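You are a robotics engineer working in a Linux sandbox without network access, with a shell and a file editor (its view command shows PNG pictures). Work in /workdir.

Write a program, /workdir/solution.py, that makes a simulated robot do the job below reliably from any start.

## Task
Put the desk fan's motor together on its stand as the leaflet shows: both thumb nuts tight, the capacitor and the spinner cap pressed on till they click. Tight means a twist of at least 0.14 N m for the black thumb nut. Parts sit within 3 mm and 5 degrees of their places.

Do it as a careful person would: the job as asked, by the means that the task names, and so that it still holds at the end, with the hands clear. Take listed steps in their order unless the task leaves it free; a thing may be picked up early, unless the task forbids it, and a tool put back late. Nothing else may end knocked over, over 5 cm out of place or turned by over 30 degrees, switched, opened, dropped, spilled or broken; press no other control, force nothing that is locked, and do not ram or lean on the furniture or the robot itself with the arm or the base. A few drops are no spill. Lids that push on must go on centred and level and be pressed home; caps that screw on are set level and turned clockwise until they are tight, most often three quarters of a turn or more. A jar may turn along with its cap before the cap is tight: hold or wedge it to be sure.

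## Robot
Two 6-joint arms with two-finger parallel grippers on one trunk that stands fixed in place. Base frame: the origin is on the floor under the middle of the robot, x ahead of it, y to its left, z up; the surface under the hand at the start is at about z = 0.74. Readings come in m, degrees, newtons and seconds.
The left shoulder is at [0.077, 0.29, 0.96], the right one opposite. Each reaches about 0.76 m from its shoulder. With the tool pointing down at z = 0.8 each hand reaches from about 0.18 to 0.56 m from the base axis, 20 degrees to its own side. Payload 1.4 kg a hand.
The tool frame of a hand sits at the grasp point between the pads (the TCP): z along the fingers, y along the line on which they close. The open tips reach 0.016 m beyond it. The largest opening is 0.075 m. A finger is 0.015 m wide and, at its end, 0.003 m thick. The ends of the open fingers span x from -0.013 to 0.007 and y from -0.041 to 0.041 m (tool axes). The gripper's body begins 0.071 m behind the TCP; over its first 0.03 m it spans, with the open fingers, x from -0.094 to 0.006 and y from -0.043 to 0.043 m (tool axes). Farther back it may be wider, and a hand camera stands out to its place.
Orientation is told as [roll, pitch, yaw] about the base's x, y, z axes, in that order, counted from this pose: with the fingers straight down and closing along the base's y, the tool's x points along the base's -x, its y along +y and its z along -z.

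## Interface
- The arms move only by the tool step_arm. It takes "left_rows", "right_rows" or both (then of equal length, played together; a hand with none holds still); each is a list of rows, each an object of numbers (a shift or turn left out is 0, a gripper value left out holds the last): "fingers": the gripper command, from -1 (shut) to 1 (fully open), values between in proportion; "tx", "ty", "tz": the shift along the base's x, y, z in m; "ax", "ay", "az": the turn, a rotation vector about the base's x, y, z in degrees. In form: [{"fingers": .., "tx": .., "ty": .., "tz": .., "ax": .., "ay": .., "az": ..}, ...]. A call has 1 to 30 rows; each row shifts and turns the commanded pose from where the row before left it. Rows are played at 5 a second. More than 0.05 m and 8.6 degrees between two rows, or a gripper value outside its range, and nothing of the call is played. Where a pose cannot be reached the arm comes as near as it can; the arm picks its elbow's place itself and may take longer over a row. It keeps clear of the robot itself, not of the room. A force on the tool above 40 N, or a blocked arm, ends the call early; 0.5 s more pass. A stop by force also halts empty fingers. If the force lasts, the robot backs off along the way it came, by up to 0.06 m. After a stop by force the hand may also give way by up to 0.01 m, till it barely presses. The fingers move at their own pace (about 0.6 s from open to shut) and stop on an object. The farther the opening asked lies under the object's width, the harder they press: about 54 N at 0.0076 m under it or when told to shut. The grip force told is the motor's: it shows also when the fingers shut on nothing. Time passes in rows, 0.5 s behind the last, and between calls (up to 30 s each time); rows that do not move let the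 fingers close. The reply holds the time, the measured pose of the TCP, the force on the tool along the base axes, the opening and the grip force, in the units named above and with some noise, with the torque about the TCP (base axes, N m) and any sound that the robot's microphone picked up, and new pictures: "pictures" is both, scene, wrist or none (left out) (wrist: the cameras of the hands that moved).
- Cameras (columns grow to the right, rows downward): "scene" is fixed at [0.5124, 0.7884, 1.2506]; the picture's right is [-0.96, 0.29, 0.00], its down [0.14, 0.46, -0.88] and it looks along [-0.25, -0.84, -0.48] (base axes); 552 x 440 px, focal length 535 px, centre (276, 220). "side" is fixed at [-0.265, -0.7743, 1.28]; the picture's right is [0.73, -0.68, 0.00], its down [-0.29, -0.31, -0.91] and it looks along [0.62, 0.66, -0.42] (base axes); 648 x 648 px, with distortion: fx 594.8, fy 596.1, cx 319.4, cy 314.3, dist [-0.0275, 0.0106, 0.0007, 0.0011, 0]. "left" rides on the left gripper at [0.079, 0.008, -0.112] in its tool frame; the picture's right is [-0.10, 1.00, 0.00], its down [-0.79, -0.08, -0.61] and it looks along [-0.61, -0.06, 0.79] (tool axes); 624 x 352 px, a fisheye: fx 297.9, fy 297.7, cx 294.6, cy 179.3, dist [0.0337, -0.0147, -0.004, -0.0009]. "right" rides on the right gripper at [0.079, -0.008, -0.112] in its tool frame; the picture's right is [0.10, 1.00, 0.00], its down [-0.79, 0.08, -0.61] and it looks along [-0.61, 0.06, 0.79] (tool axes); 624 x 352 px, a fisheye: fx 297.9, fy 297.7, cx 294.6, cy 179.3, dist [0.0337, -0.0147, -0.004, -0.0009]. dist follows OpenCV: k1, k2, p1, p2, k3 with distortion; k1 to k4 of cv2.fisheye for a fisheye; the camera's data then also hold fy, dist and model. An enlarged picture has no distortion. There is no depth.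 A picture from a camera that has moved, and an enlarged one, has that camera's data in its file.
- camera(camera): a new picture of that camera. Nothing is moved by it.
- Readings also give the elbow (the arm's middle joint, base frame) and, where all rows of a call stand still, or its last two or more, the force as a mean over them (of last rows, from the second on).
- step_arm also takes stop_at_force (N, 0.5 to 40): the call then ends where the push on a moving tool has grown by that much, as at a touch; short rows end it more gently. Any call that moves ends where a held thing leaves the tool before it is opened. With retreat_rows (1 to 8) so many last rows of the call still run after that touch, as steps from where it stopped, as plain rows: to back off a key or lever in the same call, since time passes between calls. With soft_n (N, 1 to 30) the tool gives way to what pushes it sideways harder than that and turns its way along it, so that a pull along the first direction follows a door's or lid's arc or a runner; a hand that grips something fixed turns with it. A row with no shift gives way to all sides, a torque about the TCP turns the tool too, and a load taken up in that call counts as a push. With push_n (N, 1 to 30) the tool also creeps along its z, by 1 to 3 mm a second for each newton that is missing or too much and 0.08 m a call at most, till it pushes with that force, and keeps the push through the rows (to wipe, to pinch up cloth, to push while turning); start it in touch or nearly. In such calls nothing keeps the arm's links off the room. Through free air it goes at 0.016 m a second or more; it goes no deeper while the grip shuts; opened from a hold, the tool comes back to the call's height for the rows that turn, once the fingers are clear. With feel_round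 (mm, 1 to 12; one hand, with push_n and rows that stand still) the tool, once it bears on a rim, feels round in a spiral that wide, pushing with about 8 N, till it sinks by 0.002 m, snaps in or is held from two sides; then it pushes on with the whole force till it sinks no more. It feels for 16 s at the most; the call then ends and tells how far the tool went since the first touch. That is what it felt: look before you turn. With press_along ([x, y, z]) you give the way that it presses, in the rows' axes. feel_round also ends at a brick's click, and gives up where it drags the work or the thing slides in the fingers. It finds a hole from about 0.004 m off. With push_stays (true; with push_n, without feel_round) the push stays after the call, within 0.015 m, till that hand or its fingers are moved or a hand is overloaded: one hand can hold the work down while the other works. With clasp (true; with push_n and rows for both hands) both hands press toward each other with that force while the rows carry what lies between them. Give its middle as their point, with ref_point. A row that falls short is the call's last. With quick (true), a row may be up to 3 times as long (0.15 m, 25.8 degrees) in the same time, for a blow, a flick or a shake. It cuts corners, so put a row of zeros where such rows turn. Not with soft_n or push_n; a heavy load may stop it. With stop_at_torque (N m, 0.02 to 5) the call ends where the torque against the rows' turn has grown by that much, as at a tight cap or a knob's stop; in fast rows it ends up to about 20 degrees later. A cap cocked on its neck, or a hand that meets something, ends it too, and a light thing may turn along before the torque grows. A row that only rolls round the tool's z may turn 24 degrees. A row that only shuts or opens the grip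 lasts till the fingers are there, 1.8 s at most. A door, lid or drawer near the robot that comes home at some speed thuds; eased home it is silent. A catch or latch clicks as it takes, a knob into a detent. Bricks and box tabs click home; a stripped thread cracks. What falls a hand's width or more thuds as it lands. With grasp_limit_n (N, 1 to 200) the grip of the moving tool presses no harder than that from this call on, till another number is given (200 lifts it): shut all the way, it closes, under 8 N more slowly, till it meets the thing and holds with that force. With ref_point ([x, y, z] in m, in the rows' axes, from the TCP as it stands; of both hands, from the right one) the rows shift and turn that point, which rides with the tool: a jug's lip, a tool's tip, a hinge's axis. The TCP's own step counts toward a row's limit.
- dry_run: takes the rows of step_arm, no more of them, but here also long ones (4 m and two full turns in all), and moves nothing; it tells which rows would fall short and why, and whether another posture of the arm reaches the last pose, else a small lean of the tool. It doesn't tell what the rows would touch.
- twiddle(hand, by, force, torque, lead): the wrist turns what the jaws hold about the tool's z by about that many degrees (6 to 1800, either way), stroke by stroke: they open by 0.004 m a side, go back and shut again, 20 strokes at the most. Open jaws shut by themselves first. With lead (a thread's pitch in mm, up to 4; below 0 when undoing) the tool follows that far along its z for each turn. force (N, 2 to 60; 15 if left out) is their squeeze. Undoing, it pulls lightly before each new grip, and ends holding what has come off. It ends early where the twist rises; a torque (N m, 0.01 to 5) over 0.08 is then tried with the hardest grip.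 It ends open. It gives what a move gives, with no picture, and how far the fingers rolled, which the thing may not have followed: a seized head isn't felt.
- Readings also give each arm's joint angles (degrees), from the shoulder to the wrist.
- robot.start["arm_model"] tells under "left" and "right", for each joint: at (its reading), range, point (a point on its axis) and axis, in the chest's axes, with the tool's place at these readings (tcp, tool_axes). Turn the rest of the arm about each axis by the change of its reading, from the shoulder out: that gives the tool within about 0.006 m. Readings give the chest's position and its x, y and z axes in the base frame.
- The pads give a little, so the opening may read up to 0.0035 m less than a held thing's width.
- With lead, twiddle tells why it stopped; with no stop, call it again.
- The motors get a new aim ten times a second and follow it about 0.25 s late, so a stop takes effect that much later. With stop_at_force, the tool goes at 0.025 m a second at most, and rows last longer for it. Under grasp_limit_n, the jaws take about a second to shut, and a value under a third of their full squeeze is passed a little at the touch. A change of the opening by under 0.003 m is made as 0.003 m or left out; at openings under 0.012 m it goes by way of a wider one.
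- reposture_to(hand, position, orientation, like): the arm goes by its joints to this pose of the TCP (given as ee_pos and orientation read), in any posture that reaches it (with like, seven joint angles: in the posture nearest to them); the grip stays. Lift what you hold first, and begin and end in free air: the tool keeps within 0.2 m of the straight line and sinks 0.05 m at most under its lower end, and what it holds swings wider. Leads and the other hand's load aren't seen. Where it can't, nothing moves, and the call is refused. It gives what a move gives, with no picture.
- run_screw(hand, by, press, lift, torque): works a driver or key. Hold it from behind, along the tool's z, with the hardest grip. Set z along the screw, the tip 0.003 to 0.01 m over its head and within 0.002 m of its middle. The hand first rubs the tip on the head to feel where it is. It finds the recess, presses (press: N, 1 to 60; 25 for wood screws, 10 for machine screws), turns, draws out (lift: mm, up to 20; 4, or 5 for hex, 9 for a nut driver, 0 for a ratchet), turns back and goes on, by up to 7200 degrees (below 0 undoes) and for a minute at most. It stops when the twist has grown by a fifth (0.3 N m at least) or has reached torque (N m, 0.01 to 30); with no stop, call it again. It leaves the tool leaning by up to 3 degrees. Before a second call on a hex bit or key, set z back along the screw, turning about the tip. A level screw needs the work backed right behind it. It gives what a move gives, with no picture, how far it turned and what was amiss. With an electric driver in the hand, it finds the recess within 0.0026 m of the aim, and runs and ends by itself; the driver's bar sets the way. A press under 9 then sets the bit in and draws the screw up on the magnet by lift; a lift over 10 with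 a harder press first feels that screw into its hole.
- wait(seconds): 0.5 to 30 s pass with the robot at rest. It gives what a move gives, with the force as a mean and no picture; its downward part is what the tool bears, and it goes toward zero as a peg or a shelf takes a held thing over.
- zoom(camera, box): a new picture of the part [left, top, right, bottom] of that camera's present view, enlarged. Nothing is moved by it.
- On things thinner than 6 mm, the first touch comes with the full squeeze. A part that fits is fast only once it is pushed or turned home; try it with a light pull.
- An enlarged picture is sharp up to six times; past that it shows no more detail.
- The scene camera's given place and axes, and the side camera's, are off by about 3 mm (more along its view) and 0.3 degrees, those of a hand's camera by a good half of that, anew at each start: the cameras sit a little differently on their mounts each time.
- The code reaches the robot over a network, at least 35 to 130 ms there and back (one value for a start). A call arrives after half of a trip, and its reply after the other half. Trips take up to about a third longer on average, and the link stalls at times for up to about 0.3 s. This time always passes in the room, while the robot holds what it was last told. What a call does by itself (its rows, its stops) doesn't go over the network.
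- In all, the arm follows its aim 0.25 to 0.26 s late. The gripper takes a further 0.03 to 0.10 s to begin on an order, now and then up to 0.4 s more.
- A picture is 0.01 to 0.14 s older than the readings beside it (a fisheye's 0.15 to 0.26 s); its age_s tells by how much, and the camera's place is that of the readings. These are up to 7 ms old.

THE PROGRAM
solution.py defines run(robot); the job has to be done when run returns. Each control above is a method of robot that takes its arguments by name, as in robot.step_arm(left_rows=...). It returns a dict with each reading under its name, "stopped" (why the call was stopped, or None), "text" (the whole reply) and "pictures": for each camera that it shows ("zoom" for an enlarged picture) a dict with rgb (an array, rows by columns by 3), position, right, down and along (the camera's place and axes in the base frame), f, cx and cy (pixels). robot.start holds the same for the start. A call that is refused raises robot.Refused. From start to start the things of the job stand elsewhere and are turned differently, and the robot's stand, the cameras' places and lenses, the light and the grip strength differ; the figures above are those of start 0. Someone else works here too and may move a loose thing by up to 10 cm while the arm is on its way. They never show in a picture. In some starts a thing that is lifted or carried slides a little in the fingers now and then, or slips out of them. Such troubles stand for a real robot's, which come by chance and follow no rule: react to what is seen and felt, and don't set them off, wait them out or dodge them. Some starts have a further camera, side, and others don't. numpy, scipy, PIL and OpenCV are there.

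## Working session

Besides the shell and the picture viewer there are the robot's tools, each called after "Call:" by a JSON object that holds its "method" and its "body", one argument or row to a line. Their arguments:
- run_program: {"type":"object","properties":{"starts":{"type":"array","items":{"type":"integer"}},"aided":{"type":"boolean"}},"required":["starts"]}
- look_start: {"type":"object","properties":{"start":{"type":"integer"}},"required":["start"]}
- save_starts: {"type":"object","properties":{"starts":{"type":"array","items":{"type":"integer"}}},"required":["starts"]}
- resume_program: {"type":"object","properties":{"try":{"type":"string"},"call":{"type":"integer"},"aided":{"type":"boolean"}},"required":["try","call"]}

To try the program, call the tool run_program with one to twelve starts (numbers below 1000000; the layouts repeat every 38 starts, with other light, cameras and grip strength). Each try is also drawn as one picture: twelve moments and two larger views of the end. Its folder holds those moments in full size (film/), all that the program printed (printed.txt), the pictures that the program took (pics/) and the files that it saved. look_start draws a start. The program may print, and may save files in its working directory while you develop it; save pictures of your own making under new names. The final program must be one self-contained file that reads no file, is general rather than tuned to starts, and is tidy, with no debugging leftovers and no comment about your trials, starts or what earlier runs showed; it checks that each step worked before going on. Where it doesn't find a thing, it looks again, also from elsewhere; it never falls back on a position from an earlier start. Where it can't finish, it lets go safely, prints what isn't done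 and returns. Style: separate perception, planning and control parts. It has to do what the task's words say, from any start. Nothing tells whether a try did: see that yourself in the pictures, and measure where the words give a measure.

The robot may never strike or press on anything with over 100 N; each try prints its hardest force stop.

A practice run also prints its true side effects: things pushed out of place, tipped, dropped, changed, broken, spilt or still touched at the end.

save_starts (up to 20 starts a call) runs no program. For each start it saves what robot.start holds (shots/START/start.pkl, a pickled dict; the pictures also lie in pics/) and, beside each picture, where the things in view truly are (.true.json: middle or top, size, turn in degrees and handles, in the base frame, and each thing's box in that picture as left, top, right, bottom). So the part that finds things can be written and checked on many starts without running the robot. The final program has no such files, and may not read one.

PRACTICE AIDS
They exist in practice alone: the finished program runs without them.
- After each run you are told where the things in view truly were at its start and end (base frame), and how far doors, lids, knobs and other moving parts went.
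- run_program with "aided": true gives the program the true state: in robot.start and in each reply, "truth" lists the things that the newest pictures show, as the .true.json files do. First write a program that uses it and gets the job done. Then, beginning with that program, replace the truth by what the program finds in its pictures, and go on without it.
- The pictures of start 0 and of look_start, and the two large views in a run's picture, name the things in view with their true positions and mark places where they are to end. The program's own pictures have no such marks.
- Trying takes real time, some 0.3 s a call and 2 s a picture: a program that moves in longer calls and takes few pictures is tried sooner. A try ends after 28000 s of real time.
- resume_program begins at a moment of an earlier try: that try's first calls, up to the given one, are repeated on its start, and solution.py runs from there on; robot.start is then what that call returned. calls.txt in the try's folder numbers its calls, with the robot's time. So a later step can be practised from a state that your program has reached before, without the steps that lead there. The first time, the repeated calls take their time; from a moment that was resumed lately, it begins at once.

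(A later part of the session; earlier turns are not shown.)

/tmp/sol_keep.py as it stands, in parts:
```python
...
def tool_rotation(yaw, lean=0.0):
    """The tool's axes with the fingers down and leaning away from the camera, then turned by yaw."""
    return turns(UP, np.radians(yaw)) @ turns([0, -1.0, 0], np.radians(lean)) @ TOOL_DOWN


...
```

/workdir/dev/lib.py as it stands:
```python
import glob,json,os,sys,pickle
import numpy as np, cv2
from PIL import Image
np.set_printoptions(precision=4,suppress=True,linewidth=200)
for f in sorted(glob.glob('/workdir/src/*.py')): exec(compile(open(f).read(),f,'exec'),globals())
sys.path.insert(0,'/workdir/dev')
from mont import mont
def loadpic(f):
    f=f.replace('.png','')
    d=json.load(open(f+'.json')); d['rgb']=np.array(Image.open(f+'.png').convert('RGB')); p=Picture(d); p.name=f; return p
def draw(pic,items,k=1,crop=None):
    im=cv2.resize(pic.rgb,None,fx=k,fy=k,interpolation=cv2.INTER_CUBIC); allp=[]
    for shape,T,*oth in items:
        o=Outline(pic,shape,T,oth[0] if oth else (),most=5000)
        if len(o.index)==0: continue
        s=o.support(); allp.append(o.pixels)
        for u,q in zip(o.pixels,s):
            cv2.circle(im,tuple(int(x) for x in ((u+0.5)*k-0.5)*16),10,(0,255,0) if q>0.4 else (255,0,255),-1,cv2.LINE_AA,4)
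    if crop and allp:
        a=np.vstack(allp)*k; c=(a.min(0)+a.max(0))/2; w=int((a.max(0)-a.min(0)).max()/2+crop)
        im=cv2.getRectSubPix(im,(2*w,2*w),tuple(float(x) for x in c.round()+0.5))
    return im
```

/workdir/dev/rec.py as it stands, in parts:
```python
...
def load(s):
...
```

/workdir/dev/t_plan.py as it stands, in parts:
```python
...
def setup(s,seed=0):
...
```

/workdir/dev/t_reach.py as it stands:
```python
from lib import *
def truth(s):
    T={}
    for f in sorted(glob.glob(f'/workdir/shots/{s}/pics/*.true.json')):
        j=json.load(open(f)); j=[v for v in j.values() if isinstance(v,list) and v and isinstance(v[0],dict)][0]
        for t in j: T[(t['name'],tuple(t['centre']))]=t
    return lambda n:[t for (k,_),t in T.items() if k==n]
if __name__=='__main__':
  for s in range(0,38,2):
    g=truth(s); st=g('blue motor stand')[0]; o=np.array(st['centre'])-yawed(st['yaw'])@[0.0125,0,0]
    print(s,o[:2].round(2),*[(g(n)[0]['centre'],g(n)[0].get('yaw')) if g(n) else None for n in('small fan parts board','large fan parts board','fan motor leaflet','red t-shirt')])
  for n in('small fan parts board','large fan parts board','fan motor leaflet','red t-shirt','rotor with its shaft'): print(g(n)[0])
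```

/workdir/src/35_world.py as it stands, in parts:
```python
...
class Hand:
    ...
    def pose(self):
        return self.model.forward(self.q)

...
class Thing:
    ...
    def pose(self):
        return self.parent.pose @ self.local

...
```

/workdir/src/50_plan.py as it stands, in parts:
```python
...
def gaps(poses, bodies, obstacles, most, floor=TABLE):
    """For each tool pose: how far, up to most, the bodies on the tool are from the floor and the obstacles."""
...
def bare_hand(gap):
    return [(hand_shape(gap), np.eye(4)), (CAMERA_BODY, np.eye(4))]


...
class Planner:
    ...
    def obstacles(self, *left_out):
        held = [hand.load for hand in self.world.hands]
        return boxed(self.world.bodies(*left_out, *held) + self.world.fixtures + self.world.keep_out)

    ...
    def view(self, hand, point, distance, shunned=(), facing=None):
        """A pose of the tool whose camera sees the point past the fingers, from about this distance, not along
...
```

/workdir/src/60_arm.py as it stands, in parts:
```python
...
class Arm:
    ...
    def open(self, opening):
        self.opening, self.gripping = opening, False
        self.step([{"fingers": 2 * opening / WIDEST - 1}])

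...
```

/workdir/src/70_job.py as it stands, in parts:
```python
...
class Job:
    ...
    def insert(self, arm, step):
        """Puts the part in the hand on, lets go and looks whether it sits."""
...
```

Call:
{"method": "run_program", "body": {
  "starts": [1,4,21,23,28,34,18,8],
  "aided": true
}}

```text
start 1: the program ran to its end; ended at 421 s after 92 calls; force stops 2, the hardest at 40 N; side effects: none; picture: runs/034_start1/film.png
truly, at the start (base frame, m): blue motor stand middle [0.416, 0.084, 0.783], turned -57.0 degrees; bronze bush middle [0.504, 0.263, 0.756], turned 151.0 degrees; wound stator middle [0.348, -0.124, 0.763], turned -172.0 degrees; rotor with its shaft middle [0.476, 0.329, 0.804], turned -87.0 degrees; red fibre collar middle [0.472, 0.408, 0.746], turned -177.0 degrees; front motor shell middle [0.217, -0.286, 0.756], turned -113.0 degrees; teal fan blade middle [0.41, -0.279, 0.761], turned 8.0 degrees; black thumb nut middle [0.372, 0.392, 0.754], turned 28.0 degrees; black thumb nut middle [0.296, 0.317, 0.754], turned 108.0 degrees; yellow run capacitor middle [0.283, 0.284, 0.76], turned -87.0 degrees; white spinner cap middle [0.261, 0.425, 0.751], turned 88.0 degrees; small fan parts board middle [0.381, 0.325, 0.752], turned -87.0 degrees; large fan parts board middle [0.358, -0.235, 0.744], turned -90.0 degrees; fan motor leaflet middle [0.636, 0.003, 0.873], turned -92.0 degrees; red t-shirt middle [0.641, 0.339, 0.772], its own corners (two of the hem, then the upper outer ends) [[0.637, 0.418, 0.741], [0.645, 0.346, 0.741], [0.543, 0.29, 0.741], [0.718, 0.394, 0.741]], the middle of its top edge [0.619, 0.255, 0.745], 20% lying open
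truly, at the end (base frame, m): blue motor stand middle [0.416, 0.084, 0.783], turned -57.0 degrees; bronze bush middle [0.504, 0.263, 0.756], turned 151.0 degrees; wound stator middle [0.348, -0.124, 0.763], turned -172.0 degrees; rotor with its shaft middle [0.476, 0.329, 0.804], turned -87.0 degrees; red fibre collar middle [0.472, 0.408, 0.746], turned -177.0 degrees; front motor shell middle [0.217, -0.286, 0.756], turned -113.0 degrees; teal fan blade middle [0.41, -0.279, 0.761], turned 8.0 degrees; black thumb nut middle [0.372, 0.392, 0.754], turned 28.0 degrees; black thumb nut middle [0.296, 0.317, 0.754], turned 108.0 degrees; yellow run capacitor middle [0.283, 0.284, 0.76], turned -87.0 degrees; white spinner cap middle [0.261, 0.425, 0.751], turned 88.0 degrees; large fan parts board middle [0.358, -0.235, 0.744], turned -90.0 degrees; mug middle [0.02, -0.61, 0.847], turned 110.0 degrees; small fan parts board middle [0.381, 0.325, 0.752], turned -87.0 degrees; fan motor leaflet middle [0.636, 0.003, 0.873], turned -92.0 degrees; red t-shirt middle [0.641, 0.339, 0.772], its own corners (two of the hem, then the upper outer ends) [[0.637, 0.418, 0.741], [0.645, 0.346, 0.741], [0.543, 0.29, 0.741], [0.718, 0.394, 0.741]], the middle of its top edge [0.619, 0.255, 0.745], 20% lying open
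truly, parts that move: light switch rocker turns from -7 (shut) to 7 (open) degrees: 7 at the start, 7 to 7 on the way, 7 at the end
Setback: not to be found: bush, rotor, collar, thumb nut, spinner cap
Setback: the arm was stopped
Setback: the arm was stopped
Setback: the arm was stopped
Setback: the arm was stopped
Setback: the arm was stopped
Not done: bush, stator, rotor, collar, shell, thumb nut, thumb nut, capacitor, fan blade, spinner cap
calls 92 sim 420.6 real 1081 cpu 291

start 4: the program ran to its end; ended at 211 s after 94 calls; force stops 0; side effects: none; picture: runs/034_start4/film.png
truly, at the start (base frame, m): blue motor stand middle [0.541, -0.004, 0.783], turned -84.0 degrees; bronze bush middle [0.485, 0.289, 0.756], turned 149.0 degrees; wound stator middle [0.4, -0.127, 0.765], turned 79.0 degrees; rotor with its shaft middle [0.605, 0.325, 0.804], turned -90.0 degrees; red fibre collar middle [0.575, 0.38, 0.753], turned 79.0 degrees; front motor shell middle [0.39, -0.313, 0.756], turned 30.0 degrees; teal fan blade middle [0.568, -0.304, 0.761], turned -177.0 degrees; black thumb nut middle [0.5, 0.377, 0.754], turned -17.0 degrees; black thumb nut middle [0.445, 0.243, 0.749], turned -179.0 degrees; yellow run capacitor middle [0.399, 0.316, 0.755], turned 10.0 degrees; white spinner cap middle [0.327, 0.398, 0.752], turned -2.0 degrees; large fan parts board middle [0.506, -0.213, 0.744], turned -93.0 degrees; small fan parts board middle [0.51, 0.325, 0.752], turned -90.0 degrees
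truly, at the end (base frame, m): blue motor stand middle [0.541, -0.004, 0.783], turned -84.0 degrees; bronze bush middle [0.485, 0.289, 0.756], turned 149.0 degrees; wound stator middle [0.4, -0.127, 0.765], turned 79.0 degrees; rotor with its shaft middle [0.605, 0.325, 0.804], turned -90.0 degrees; red fibre collar middle [0.575, 0.38, 0.753], turned 79.0 degrees; front motor shell middle [0.39, -0.313, 0.756], turned 30.0 degrees; teal fan blade middle [0.568, -0.304, 0.761], turned -177.0 degrees; black thumb nut middle [0.5, 0.377, 0.754], turned -17.0 degrees; black thumb nut middle [0.445, 0.243, 0.749], turned -179.0 degrees; yellow run capacitor middle [0.399, 0.316, 0.755], turned 10.0 degrees; white spinner cap middle [0.327, 0.398, 0.752], turned -2.0 degrees; mug middle [0.17, -0.61, 0.847], turned 110.0 degrees; small fan parts board middle [0.51, 0.325, 0.752], turned -90.0 degrees; green water bowl middle [0.08, -0.73, 0.828], turned 90.0 degrees; large fan parts board middle [0.506, -0.213, 0.744], turned -93.0 degrees
Setback: the stand or a board is not to be found
Setback: the stand or a board is not to be found
Setback: the stand or a board is not to be found
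Not done: bush, stator, rotor, collar, shell, thumb nut, thumb nut, capacitor, fan blade, spinner cap
calls 94 sim 210.9 real 421 cpu 50

start 21: the program ran to its end; ended at 221 s after 95 calls; force stops 0; side effects: none; picture: runs/034_start21/film.png
truly, at the start (base frame, m): blue motor stand middle [0.542, 0.021, 0.783], turned 108.0 degrees; bronze bush middle [0.661, 0.278, 0.747], turned -88.0 degrees; wound stator middle [0.42, -0.158, 0.761], turned 22.0 degrees; rotor with its shaft middle [0.605, 0.275, 0.804], turned -90.0 degrees; red fibre collar middle [0.626, 0.333, 0.753], turned 89.0 degrees; front motor shell middle [0.371, -0.369, 0.755], turned 20.0 degrees; teal fan blade middle [0.531, -0.367, 0.761], turned 160.0 degrees; black thumb nut middle [0.387, 0.297, 0.754], turned -44.0 degrees; black thumb nut middle [0.363, 0.219, 0.749], turned 92.0 degrees; yellow run capacitor middle [0.426, 0.208, 0.755], turned -65.0 degrees; white spinner cap middle [0.453, 0.355, 0.755], turned 155.0 degrees; large fan parts board middle [0.507, -0.283, 0.744], turned -91.0 degrees; small fan parts board middle [0.51, 0.275, 0.752], turned -90.0 degrees
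truly, at the end (base frame, m): blue motor stand middle [0.542, 0.021, 0.783], turned 108.0 degrees; bronze bush middle [0.661, 0.278, 0.747], turned -88.0 degrees; wound stator middle [0.42, -0.158, 0.761], turned 22.0 degrees; rotor with its shaft middle [0.605, 0.275, 0.804], turned -90.0 degrees; red fibre collar middle [0.626, 0.333, 0.753], turned 89.0 degrees; front motor shell middle [0.371, -0.369, 0.755], turned 20.0 degrees; teal fan blade middle [0.531, -0.367, 0.761], turned 160.0 degrees; black thumb nut middle [0.387, 0.297, 0.754], turned -44.0 degrees; black thumb nut middle [0.363, 0.219, 0.749], turned 92.0 degrees; yellow run capacitor middle [0.426, 0.208, 0.755], turned -65.0 degrees; white spinner cap middle [0.453, 0.355, 0.755], turned 155.0 degrees; mug middle [0.17, -0.66, 0.847], turned 110.0 degrees; large fan parts board middle [0.507, -0.283, 0.744], turned -91.0 degrees; small fan parts board middle [0.51, 0.275, 0.752], turned -90.0 degrees; insulating tape middle [-0.03, -0.62, 0.809], turned 90.0 degrees; green water bowl middle [0.08, -0.78, 0.828], turned 90.0 degrees
Setback: the stand or a board is not to be found
Setback: the stand or a board is not to be found
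Setback: the stand or a board is not to be found
Not done: bush, stator, rotor, collar, shell, thumb nut, thumb nut, capacitor, fan blade, spinner cap
calls 95 sim 221.3 real 432 cpu 55

start 23: the program ran to its end; ended at 384 s after 70 calls; force stops 0; side effects: none; picture: runs/034_start23/film.png
truly, at the start (base frame, m): blue motor stand middle [0.582, -0.006, 0.783], turned 106.0 degrees; bronze bush middle [0.655, 0.352, 0.748], turned -117.0 degrees; wound stator middle [0.475, -0.142, 0.763], turned -80.0 degrees; rotor with its shaft middle [0.605, 0.275, 0.804], turned -90.0 degrees; red fibre collar middle [0.551, 0.227, 0.753], turned 26.0 degrees; front motor shell middle [0.338, -0.299, 0.755], turned 1.0 degrees; teal fan blade middle [0.48, -0.287, 0.761], turned -91.0 degrees; black thumb nut middle [0.348, 0.358, 0.746], turned 66.0 degrees; black thumb nut middle [0.472, 0.269, 0.754], turned 132.0 degrees; yellow run capacitor middle [0.381, 0.264, 0.755], turned 180.0 degrees; white spinner cap middle [0.397, 0.305, 0.758], turned 20.0 degrees; mug middle [0.17, -0.66, 0.847], turned 110.0 degrees; small fan parts board middle [0.51, 0.275, 0.752], turned -90.0 degrees; large fan parts board middle [0.487, -0.25, 0.744], turned -91.0 degrees; green water bowl middle [0.08, -0.78, 0.828], turned 90.0 degrees
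truly, at the end (base frame, m): blue motor stand middle [0.582, -0.006, 0.783], turned 106.0 degrees; bronze bush middle [0.655, 0.352, 0.748], turned -117.0 degrees; wound stator middle [0.475, -0.142, 0.763], turned -80.0 degrees; rotor with its shaft middle [0.605, 0.275, 0.804], turned -90.0 degrees; red fibre collar middle [0.551, 0.227, 0.753], turned 26.0 degrees; front motor shell middle [0.338, -0.299, 0.755], turned 1.0 degrees; teal fan blade middle [0.48, -0.287, 0.761], turned -91.0 degrees; black thumb nut middle [0.348, 0.358, 0.746], turned 66.0 degrees; black thumb nut middle [0.472, 0.269, 0.754], turned 132.0 degrees; yellow run capacitor middle [0.381, 0.264, 0.755], turned 180.0 degrees; white spinner cap middle [0.397, 0.305, 0.758], turned 20.0 degrees; mug middle [0.17, -0.66, 0.847], turned 110.0 degrees; large fan parts board middle [0.487, -0.25, 0.744], turned -91.0 degrees; small fan parts board middle [0.51, 0.275, 0.752], turned -90.0 degrees; insulating tape middle [-0.03, -0.62, 0.809], turned 90.0 degrees; green water bowl middle [0.08, -0.78, 0.828], turned 90.0 degrees
Setback: not to be found: bush, stator, rotor, collar, shell, thumb nut, fan blade
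Setback: not to be found: bush, rotor, collar, shell, thumb nut, fan blade
Setback: not to be found: bush, stator, rotor, collar, shell, thumb nut, fan blade
Not done: bush, stator, rotor, collar, shell, thumb nut, thumb nut, capacitor, fan blade, spinner cap
calls 70 sim 383.8 real 991 cpu 267

start 28: the program ran to its end; ended at 348 s after 65 calls; force stops 0; side effects: none; picture: runs/034_start28/film.png
truly, at the start (base frame, m): blue motor stand middle [0.559, -0.078, 0.783], turned -90.0 degrees; bronze bush middle [0.623, 0.24, 0.756], turned 80.0 degrees; wound stator middle [0.426, -0.31, 0.765], turned -92.0 degrees; rotor with its shaft middle [0.605, 0.175, 0.804], turned -90.0 degrees; red fibre collar middle [0.55, 0.089, 0.746], turned -4.0 degrees; front motor shell middle [0.435, -0.461, 0.755], turned -98.0 degrees; teal fan blade middle [0.569, -0.372, 0.761], turned -92.0 degrees; black thumb nut middle [0.447, 0.255, 0.746], turned 28.0 degrees; black thumb nut middle [0.397, 0.111, 0.754], turned 42.0 degrees; yellow run capacitor middle [0.46, 0.108, 0.755], turned -90.0 degrees; white spinner cap middle [0.406, 0.232, 0.758], turned -91.0 degrees; large fan parts board middle [0.525, -0.362, 0.744], turned -92.0 degrees; small fan parts board middle [0.51, 0.175, 0.752], turned -90.0 degrees
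truly, at the end (base frame, m): blue motor stand middle [0.559, -0.078, 0.783], turned -90.0 degrees; bronze bush middle [0.623, 0.24, 0.756], turned 80.0 degrees; wound stator middle [0.426, -0.31, 0.765], turned -92.0 degrees; rotor with its shaft middle [0.605, 0.175, 0.804], turned -90.0 degrees; red fibre collar middle [0.55, 0.089, 0.746], turned -4.0 degrees; front motor shell middle [0.435, -0.461, 0.755], turned -98.0 degrees; teal fan blade middle [0.569, -0.372, 0.761], turned -92.0 degrees; black thumb nut middle [0.447, 0.255, 0.746], turned 28.0 degrees; black thumb nut middle [0.397, 0.111, 0.754], turned 42.0 degrees; yellow run capacitor middle [0.46, 0.108, 0.755], turned -90.0 degrees; white spinner cap middle [0.406, 0.232, 0.758], turned -91.0 degrees; large fan parts board middle [0.525, -0.362, 0.744], turned -92.0 degrees; mug middle [0.17, -0.76, 0.847], turned 110.0 degrees; small fan parts board middle [0.51, 0.175, 0.752], turned -90.0 degrees; insulating tape middle [-0.03, -0.72, 0.809], turned 90.0 degrees
Setback: not to be found: bush, stator, rotor, collar, shell, fan blade
Setback: not to be found: bush, stator, rotor, shell, fan blade
Setback: not to be found: bush, stator, rotor, collar, shell, fan blade
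Not done: bush, stator, rotor, collar, shell, thumb nut, thumb nut, capacitor, fan blade, spinner cap
calls 65 sim 348.1 real 913 cpu 270

start 34: the program ran to its end; ended at 366 s after 86 calls; force stops 1, the hardest at 40 N; side effects: none; picture: runs/034_start34/film.png
truly, at the start (base frame, m): blue motor stand middle [0.444, -0.017, 0.783], turned 10.0 degrees; bronze bush middle [0.404, 0.336, 0.756], turned -173.0 degrees; wound stator middle [0.263, -0.186, 0.765], turned 70.0 degrees; rotor with its shaft middle [0.455, 0.275, 0.804], turned -90.0 degrees; red fibre collar middle [0.492, 0.226, 0.753], turned -60.0 degrees; front motor shell middle [0.261, -0.329, 0.758], turned 107.0 degrees; teal fan blade middle [0.424, -0.31, 0.761], turned -164.0 degrees; black thumb nut middle [0.207, 0.339, 0.746], turned 147.0 degrees; black thumb nut middle [0.295, 0.274, 0.754], turned -77.0 degrees; yellow run capacitor middle [0.26, 0.239, 0.76], turned -90.0 degrees; white spinner cap middle [0.187, 0.305, 0.751], turned 40.0 degrees; large fan parts board middle [0.352, -0.263, 0.744], turned -87.0 degrees; small fan parts board middle [0.36, 0.275, 0.752], turned -90.0 degrees; fan motor leaflet middle [0.651, -0.049, 0.873], turned -90.0 degrees; steel test chassis middle [0.53, 0.15, 1.391], turned -90.0 degrees; red t-shirt middle [0.641, 0.289, 0.772], its own corners (two of the hem, then the upper outer ends) [[0.637, 0.368, 0.741], [0.645, 0.296, 0.741], [0.543, 0.24, 0.741], [0.718, 0.344, 0.741]], the middle of its top edge [0.619, 0.205, 0.745], 20% lying open
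truly, at the end (base frame, m): blue motor stand middle [0.444, -0.017, 0.783], turned 10.0 degrees; bronze bush middle [0.404, 0.336, 0.756], turned -173.0 degrees; wound stator middle [0.263, -0.186, 0.765], turned 70.0 degrees; rotor with its shaft middle [0.455, 0.275, 0.804], turned -90.0 degrees; red fibre collar middle [0.492, 0.226, 0.753], turned -60.0 degrees; front motor shell middle [0.261, -0.329, 0.758], turned 107.0 degrees; teal fan blade middle [0.424, -0.31, 0.761], turned -164.0 degrees; black thumb nut middle [0.207, 0.339, 0.746], turned 147.0 degrees; black thumb nut middle [0.295, 0.274, 0.754], turned -77.0 degrees; yellow run capacitor middle [0.26, 0.239, 0.76], turned -90.0 degrees; white spinner cap middle [0.187, 0.305, 0.751], turned 40.0 degrees; small fan parts board middle [0.36, 0.275, 0.752], turned -90.0 degrees; large fan parts board middle [0.352, -0.263, 0.744], turned -87.0 degrees; mug middle [0.02, -0.66, 0.847], turned 110.0 degrees; red t-shirt middle [0.641, 0.289, 0.772], its own corners (two of the hem, then the upper outer ends) [[0.637, 0.368, 0.741], [0.645, 0.296, 0.741], [0.543, 0.24, 0.741], [0.718, 0.344, 0.741]], the middle of its top edge [0.619, 0.205, 0.745], 20% lying open
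truly, parts that move: light switch rocker turns from -7 (shut) to 7 (open) degrees: 7 at the start, 7 to 7 on the way, 7 at the end
Setback: the arm was stopped
Setback: the arm was stopped
Setback: not to be found: bush, rotor, collar
Not done: bush, stator, rotor, collar, shell, thumb nut, thumb nut, capacitor, fan blade, spinner cap
calls 86 sim 365.4 real 936 cpu 228

start 18: the program ran to its end; ended at 414 s after 69 calls; force stops 0; side effects: none; picture: runs/034_start18/film.png
truly, at the start (base frame, m): blue motor stand middle [0.512, 0.033, 0.783], turned -17.0 degrees; bronze bush middle [0.61, 0.302, 0.747], turned -93.0 degrees; wound stator middle [0.374, -0.116, 0.765], turned -73.0 degrees; rotor with its shaft middle [0.555, 0.325, 0.804], turned -90.0 degrees; red fibre collar middle [0.493, 0.247, 0.745], turned -143.0 degrees; front motor shell middle [0.335, -0.306, 0.755], turned -178.0 degrees; teal fan blade middle [0.457, -0.27, 0.761], turned -85.0 degrees; black thumb nut middle [0.368, 0.404, 0.748], turned -83.0 degrees; black thumb nut middle [0.405, 0.328, 0.754], turned 92.0 degrees; yellow run capacitor middle [0.414, 0.256, 0.755], turned -102.0 degrees; white spinner cap middle [0.467, 0.366, 0.758], turned -161.0 degrees; large fan parts board middle [0.475, -0.197, 0.744], turned -87.0 degrees; small fan parts board middle [0.46, 0.325, 0.752], turned -90.0 degrees
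truly, at the end (base frame, m): blue motor stand middle [0.512, 0.033, 0.783], turned -17.0 degrees; bronze bush middle [0.61, 0.302, 0.747], turned -93.0 degrees; wound stator middle [0.374, -0.116, 0.765], turned -73.0 degrees; rotor with its shaft middle [0.555, 0.325, 0.804], turned -90.0 degrees; red fibre collar middle [0.493, 0.247, 0.745], turned -143.0 degrees; front motor shell middle [0.335, -0.306, 0.755], turned -178.0 degrees; teal fan blade middle [0.457, -0.27, 0.761], turned -85.0 degrees; black thumb nut middle [0.368, 0.404, 0.748], turned -83.0 degrees; black thumb nut middle [0.405, 0.328, 0.754], turned 92.0 degrees; yellow run capacitor middle [0.414, 0.256, 0.755], turned -102.0 degrees; white spinner cap middle [0.467, 0.366, 0.758], turned -161.0 degrees; mug middle [0.12, -0.61, 0.847], turned 110.0 degrees; small fan parts board middle [0.46, 0.325, 0.752], turned -90.0 degrees; large fan parts board middle [0.475, -0.197, 0.744], turned -87.0 degrees; green water bowl middle [0.03, -0.73, 0.828], turned 90.0 degrees
Setback: the arm was stopped
Setback: not to be found: bush, stator, rotor, collar, shell, thumb nut, thumb nut, capacitor, fan blade, spinner cap
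Setback: not to be found: bush, rotor, collar, thumb nut, thumb nut, capacitor, spinner cap
Not done: bush, stator, rotor, collar, shell, thumb nut, thumb nut, capacitor, fan blade, spinner cap
calls 69 sim 414.2 real 1097 cpu 317

start 8: the program ran to its end; ended at 557 s after 134 calls; force stops 0; side effects: none; picture: runs/034_start8/film.png
truly, at the start (base frame, m): blue motor stand middle [0.33, -0.15, 0.783], turned 149.0 degrees; bronze bush middle [0.471, 0.14, 0.756], turned -76.0 degrees; wound stator middle [0.406, -0.301, 0.765], turned -97.0 degrees; rotor with its shaft middle [0.461, 0.182, 0.804], turned -89.0 degrees; red fibre collar middle [0.376, 0.114, 0.753], turned -141.0 degrees; front motor shell middle [0.22, -0.373, 0.755], turned 93.0 degrees; teal fan blade middle [0.414, -0.443, 0.761], turned 84.0 degrees; black thumb nut middle [0.311, 0.265, 0.749], turned -8.0 degrees; black thumb nut middle [0.331, 0.145, 0.754], turned -89.0 degrees; yellow run capacitor middle [0.284, 0.177, 0.755], turned -20.0 degrees; white spinner cap middle [0.218, 0.247, 0.754], turned 132.0 degrees; large fan parts board middle [0.374, -0.376, 0.744], turned -88.0 degrees; small fan parts board middle [0.366, 0.181, 0.752], turned -89.0 degrees; fan motor leaflet middle [0.648, -0.187, 0.873], turned -90.0 degrees
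truly, at the end (base frame, m): blue motor stand middle [0.33, -0.15, 0.783], turned 149.0 degrees; bronze bush middle [0.471, 0.14, 0.756], turned -76.0 degrees; wound stator middle [0.406, -0.301, 0.765], turned -97.0 degrees; rotor with its shaft middle [0.461, 0.182, 0.804], turned -89.0 degrees; red fibre collar middle [0.376, 0.114, 0.753], turned -141.0 degrees; front motor shell middle [0.22, -0.373, 0.755], turned 93.0 degrees; teal fan blade middle [0.414, -0.443, 0.761], turned 84.0 degrees; black thumb nut middle [0.311, 0.265, 0.749], turned -8.0 degrees; black thumb nut middle [0.331, 0.145, 0.754], turned -89.0 degrees; yellow run capacitor middle [0.284, 0.177, 0.755], turned -20.0 degrees; white spinner cap middle [0.218, 0.247, 0.754], turned 132.0 degrees; large fan parts board middle [0.374, -0.376, 0.744], turned -88.0 degrees; small fan parts board middle [0.366, 0.181, 0.752], turned -89.0 degrees; mug middle [0.02, -0.76, 0.847], turned 110.0 degrees
truly, parts that move: light switch rocker turns from -7 (shut) to 7 (open) degrees: 7 at the start, 7 to 7 on the way, 7 at the end
Setback: not to be found: bush, rotor, thumb nut
Setback: the arm was stopped
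Setback: the arm was stopped
Not done: bush, stator, rotor, collar, shell, thumb nut, thumb nut, capacitor, fan blade, spinner cap
calls 134 sim 556.9 real 1405 cpu 378
```

```bash
cd /workdir; awk 'NR%4==1' /tmp/mon.txt | head -14 | tr '\n' ';'; echo; grep -E "gaze|step |RECOVER" runs/034_start1/dev.txt | cut -c1-250 | head -60
```

```text
15:18:05 341 1 1.08;15:20:06 1081 17 2.88;15:22:07 1072 17 5.52;15:24:08 1090 17 6.88;15:26:09 1108 17 4.83;15:28:10 931 13 3.80;15:30:11 1008 13 4.43;15:32:11 998 13 3.60;15:34:12 905 12 3.34;15:36:13 684 7 1.82;15:38:13 492 4 1.19;15:40:13 489 3 0.44;15:42:14 478 3 0.42;
[3 0] >gaze [320. -25. 740.] 0.36 ()
[4 11]    step l 6  [270.4 441.2 970.7] F [2.9, -0.2, 0.9] M [-0.02, 0.07, 0.03] g 75.0  
[5 13]    step r 4  [283.9 -41.  965.1] F [2.3, 3.2, 0.5] M [0.01, 0.0, -0.02] g 75.0  
[5 13] <gaze right cpu 0.2
[6 13] >gaze [ 406.38 -226.11  743.99] 0.3 ()
[7 21]    step r 13  [ 272.8 -449.7  974.3] F [3.8, -2.4, 2.7] M [0.06, -0.01, 0.01] g 75.0  
[8 27]    step l 24  [261.8 -71.  961.9] F [-1.2, 2.9, -0.7] M [0.01, 0.02, -0.09] g 75.0  
[8 27] <gaze left cpu 3.3
[9 27] >gaze [ 286.38 -226.11  743.99] 0.3 ([ 523.57 -576.03 -627.74])
[10 35]    step l 21  [270.7 439.9 969.8] F [0.2, -1.2, 0.1] M [0.0, -0.04, 0.01] g 75.0  
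[11 38]    step r 15  [ 301.2 -237.4  976.4] F [2.8, 0.3, 1.9] M [0.04, 0.02, -0.04] g 75.0  
[11 38] <gaze right cpu 1.7
[15 38] >gaze [428.26 333.34 744.04] 0.3 ()
[16 64]    step r 16  [293.7 183.1 970.1] F [-0.1, 1.5, 1.9] M [-0.07, 0.02, 0.01] g 75.0  
[16 64] <gaze right cpu 3.3
[21 64] >gaze [308.26 333.34 744.04] 0.3 ([ 525.7   574.72 -627.16])
[22 96]    step r 30  [ 305.2 -445.6  984.4] F [-1.7, 1.8, -2.0] M [-0.05, 0.0, 0.05] g 75.0  
[23 97]    step r 4  [ 275.5 -450.4  970. ] F [0.5, 0.6, 0.8] M [-0.01, 0.0, 0.03] g 75.0  
[24 100]    step l 13  [308.  345.8 975.6] F [3.6, 0.3, 0.3] M [-0.09, 0.0, 0.02] g 75.0  
[24 100] <gaze left cpu 2.5
[25 100] >gaze [473.25 348.89 800.5 ] 0.225 ([  69.72 -184.91 -980.28])
[25 100] <gaze None cpu 2.4
[25 100] >gaze [510.75  -8.11 800.5 ] 0.225 ([  69.72 -184.91 -980.28])
[25 100] <gaze None cpu 3.6
[25 100] >gaze [510.75 198.89 800.5 ] 0.225 ([  69.72 -184.91 -980.28])
[25 100] <gaze None cpu 2.7
[25 100] >gaze [537.75  87.89 759.06] 0.225 ([  69.72 -184.91 -980.28])
[25 100] <gaze None cpu 3.5
[25 100] >gaze [525.75 -20.11 759.06] 0.225 ([  69.72 -184.91 -980.28])
[25 100] <gaze None cpu 3.8
[25 100] >gaze [521.25 206.39 759.06] 0.225 ([  69.72 -184.91 -980.28])
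[25 100] <gaze None cpu 2.3
[25 100] >gaze [356.25 396.89 754.55] 0.225 ([  69.72 -184.91 -980.28])
[25 100] <gaze None cpu 1.4
[25 100] >gaze [497.25 273.89 756.1 ] 0.225 ([  69.72 -184.91 -980.28])
[25 100] <gaze None cpu 3.0
[25 100] >gaze [447.75 402.89 753.55] 0.225 ([  69.72 -184.91 -980.28])
[25 100] <gaze None cpu 2.5
[25 100] >gaze [545.25 264.89 753.55] 0.225 ([  69.72 -184.91 -980.28])
[25 100] <gaze None cpu 3.1
[25 100] >gaze [249.25 384.15 740.  ] 0.28 ()
[26 133]    step l 10  [243.8 389.  946.8] F [1.9, 0.5, 0.4] M [0.01, 0.02, -0.02] g 75.0  
[26 133] <gaze left cpu 0.8
[27 133] >gaze [484.25 384.15 740.  ] 0.28 ([ 190.61  -31.18 -981.17])
[27 133] <gaze None cpu 2.6
[27 133] >gaze [249.25 194.08 740.  ] 0.28 ([ 190.61  -31.18 -981.17])
[28 144]    step l 29  [207.5 131.  932.7] F [-0.2, 1.0, -0.8] M [-0.04, -0.01, -0.01] g 75.0  
[28 144] <gaze left cpu 1.3
[29 144] >gaze [484.25 194.08 740.  ] 0.28 ([ 290.4   424.49 -857.6 ])
[29 144] <gaze None cpu 3.3
[29 144] >gaze [249.25   4.02 740.  ] 0.28 ([ 290.4   424.49 -857.6 ])
[30 153]    step l 16  [223.5  37.1 941.7] F [-1.3, 2.7, -1.3] M [-0.02, -0.04, 0.01] g 75.0  
[30 153] <gaze left cpu 0.6
[31 153] >gaze [484.25   4.02 740.  ] 0.28 ([ 229.71 -281.32 -931.71])
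[32 158]    step l 10  [331.8  11.9 968.7] F [-1.6, 1.2, -0.5] M [0.04, 0.01, -0.03] g 75.0  
[32 158] <gaze left cpu 1.8
[33 158] >gaze [ 249.25 -186.05  740.  ] 0.28 ([ 657.32  -36.01 -752.75])
[34 165]    step l 15  [272.2 441.1 972. ] F [2.3, 0.6, 1.1] M [0.02, 0.01, 0.04] g 75.0  
[35 169]    step r 12  [ 260.9 -192.8  945.8] F [-1.4, -1.7, -0.3] M [0.06, 0.0, 0.03] g 75.0  
[35 169] <gaze right cpu 2.5
```

```bash
cd /workdir && grep -B3 -A3 -E "stopped|force" runs/034_start1/dev.txt | grep -E "step|gaze|RECOV" | cut -c1-330 | head -12; grep -E "step .*(stop|reach|force)" runs/034_start{34,18,8}/dev.txt | cut -c1-400 | head; cat > /tmp/r3.py <<'EOF'
import sys; sys.path.insert(0,'/workdir/dev')
from t_plan import *
w=setup(1); w.keep_out=[(UNKNOWN_TABLE,np.eye(4))]; P=Planner(w); h=w.hands[0]
for T in (pose((0.35,0.33,0.93),tool_rotation(0,0)),pose((0.35,0.33,0.93),tool_rotation(180,0)),pose((0.35,0.33,0.93),tool_rotation(0,20))):
    for o in P.obstacles():
        g=gaps(T[None],bare_hand(0.075),[o],0.03)[0]
        if g<0.03: print(g,o[2],o[3])
print(P.view(h,np.array([.428,.333,.744]),0.3))
EOF
python3 /tmp/r3.py
```

```text
[80 399] >gaze [ 473.99 -186.07  740.  ] 0.28 ([-161.09 -107.33 -981.09])
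[80 399] <gaze None cpu 3.4
[80 399] >gaze [ 238.99 -186.07  740.  ] 0.28 ([-161.09 -107.33 -981.09])
[81 409]    step l 27  [ 466.5  137.8 1074.4] F [-2.8, 0.6, -2.6] M [0.02, -0.02, -0.06] g 75.0 stopped in row 17 (left hand): the arm was blocked; the commanded pose is now the measured one ['the left forearm leant on something, up to 29 N', 'stops so far: 1', 'stopped in row 17 (left hand): the arm was blocked; the commanded p
[81 409] RECOVER Blocked('the arm was stopped') _send < play < travel < park < use < gaze < sweep < survey < persist
[82 410]    step l 3  [ 450.4  142.2 1075.9] F [-9.4, 3.3, -8.1] M [0.12, 0.35, -0.04] g 75.0  ['the left forearm leant on something, up to 18 N', 'stops so far: 1']
[83 411]    step l 3  [ 437.9  148.2 1074.8] F [0.4, -0.6, -0.5] M [0.02, 0.07, 0.0] g 75.0 stopped in row 3 (left hand): the arm was blocked (forearm on something outside); the commanded pose is now the measured one ['the left forearm leant on something, up to 41 N', 'hardest press of base, trunk or arm so far: 41 N', 'stops so
[83 411] RECOVER Blocked('the arm was stopped') _send < play < glide < rise < recover < persist
[84 412]    step l 2  [ 435.9  148.4 1074.8] F [-0.4, -1.0, 0.0] M [-0.01, 0.0, 0.0] g 75.0 stopped in row 2 (left hand): the arm was blocked; the commanded pose is now the measured one ['the left forearm leant on something, up to 11 N', 'hardest press of base, trunk or arm so far: 41 N', 'stops so far: 3', 'stopped in row 2 (le
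[84 412] RECOVER Blocked('the arm was stopped') _send < play < glide < rise < recover < persist
[85 413]    step l 3  [ 428.9  150.9 1076.9] F [-4.1, 2.4, -4.5] M [0.09, 0.15, 0.0] g 75.0  ['the left forearm leant on something, up to 8 N', 'hardest press of base, trunk or arm so far: 41 N', 'stops so far: 3']
[88 416]    step l 11  [ 433.1  174.2 1074.6] F [0.4, -0.1, 0.4] M [0.04, -0.08, -0.03] g 75.0 stopped in row 3 (left hand): the force on the tool passed its limit at 40 N (the readings are from after the stop); the commanded pose is now the measured one ['the left forearm leant on something, up to 14 N', 'hardest press of base,
runs/034_start34/dev.txt:[32 152]    step r 30  [ 456.9 -263.1 1252.4] F [-0.2, 0.0, 0.2] M [-0.01, 0.02, -0.04] g 75.0 stopped in row 20 (right hand): the force on the tool passed its limit at 40 N (the readings are from after the stop); the commanded pose is now the measured one ['stops so far: 1, the hardest at 40 N', 'stopped in row 20 (right hand): the force on the tool passed its limit at 40
runs/034_start34/dev.txt:[33 153]    step r 2  [ 448.7 -270.2 1262.8] F [-0.5, 1.7, -3.8] M [0.05, -0.01, -0.07] g 75.0  ['stops so far: 1, the hardest at 40 N']
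runs/034_start34/dev.txt:[36 160]    step r 15  [ 262.1 -432.8  969.3] F [0.4, 0.2, 0.5] M [-0.08, 0.0, -0.03] g 75.0  ['stops so far: 1, the hardest at 40 N']
runs/034_start34/dev.txt:[37 165]    step l 20  [ 238.7 -155.1  963.3] F [-0.8, 4.2, -0.9] M [-0.02, 0.03, -0.02] g 75.0  ['stops so far: 1, the hardest at 40 N']
runs/034_start34/dev.txt:[39 171]    step l 29  [ 479.4   89.6 1119.4] F [-1.5, 0.7, -2.2] M [0.01, 0.02, 0.0] g 75.0 stopped in row 14 (left hand): the arm was blocked; the commanded pose is now the measured one ['the left forearm leant on something, up to 30 N', 'stops so far: 2, the hardest at 40 N', 'stopped in row 14 (left hand): the arm was blocked; the commanded pose is now the measured one
runs/034_start34/dev.txt:[40 173]    step l 3  [ 473.3   94.7 1122.5] F [-0.8, -0.7, -2.8] M [0.02, 0.07, -0.02] g 75.0  ['stops so far: 2, the hardest at 40 N']
runs/034_start34/dev.txt:[41 174]    step l 2  [ 471.8   97.4 1123.4] F [1.9, -3.6, 0.1] M [0.11, 0.17, -0.02] g 75.0  ['the left forearm leant on something, up to 5 N', 'stops so far: 2, the hardest at 40 N']
runs/034_start34/dev.txt:[42 175]    step l 2  [ 470.2   96.4 1123.6] F [-2.6, -1.2, -5.6] M [0.08, 0.19, -0.03] g 75.0  ['the left forearm leant on something, up to 7 N', 'stops so far: 2, the hardest at 40 N']
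runs/034_start34/dev.txt:[45 183]    step l 14  [ 241.8 -153.1  988. ] F [-0.2, 1.2, 0.7] M [0.01, 0.03, 0.03] g 75.0  ['the left forearm leant on something, up to 10 N', 'stops so far: 2, the hardest at 40 N']
runs/034_start34/dev.txt:[47 191]    step l 25  [275.4 443.2 967.8] F [-0.3, 0.0, 0.9] M [-0.02, 0.04, -0.05] g 75.0  ['stops so far: 2, the hardest at 40 N']
-0.02185926158906315 [ 0.15 -0.7   0.74] [0.9  0.5  1.02]
-0.022598582299849457 [ 0.15 -0.7   0.74] [0.9  0.5  1.02]
-0.022442215094288342 [ 0.15 -0.7   0.74] [0.9  0.5  1.02]
None
```

```bash
cd /workdir && ls runs/034_start34/film runs/034_start34/pics | head -30 | tr '\n' ' '; python3 - <<'EOF'
import json,glob
seen={}
for f in glob.glob('/workdir/shots/*/pics/*.true.json'):
    d=json.load(open(f)); d=d if isinstance(d,list) else d.get('things',d)
    for t in d:
        c=t.get('centre') or t.get('top')
        if c and c[2]>0.95: seen.setdefault(t['name'],set()).add((f.split('/')[3],tuple(c),tuple(t.get('size',[]))))
for k,v in seen.items(): print(k,len(v),sorted(v)[:4])
EOF
```

```text
runs/034_start34/film: 00_0s.png 01_33s.png 02_44s.png 03_70s.png 04_92s.png 05_130s.png 06_165s.png 07_191s.png 08_235s.png 09_287s.png 10_323s.png 11_366s.png  runs/034_start34/pics: 000_left.json 000_left.png 000_right.json 000_right.png 000_scene.json 000_scene.png 000_side.json 000_side.png 001_left.json 001_left.png 002_right.json 002_right.png 003_zoom.json 003_zoom.png 007_left.json steel test chassis 4 [('0', (0.53, 0.1, 1.391), (0.3, 0.15, 0.062)), ('12', (0.53, 0.15, 1.391), (0.3, 0.15, 0.062)), ('19', (0.58, 0.2, 1.391), (0.3, 0.15, 0.062)), ('34', (0.53, 0.15, 1.391), (0.3, 0.15, 0.062))]
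```

View /workdir/runs/034_start34/film.png

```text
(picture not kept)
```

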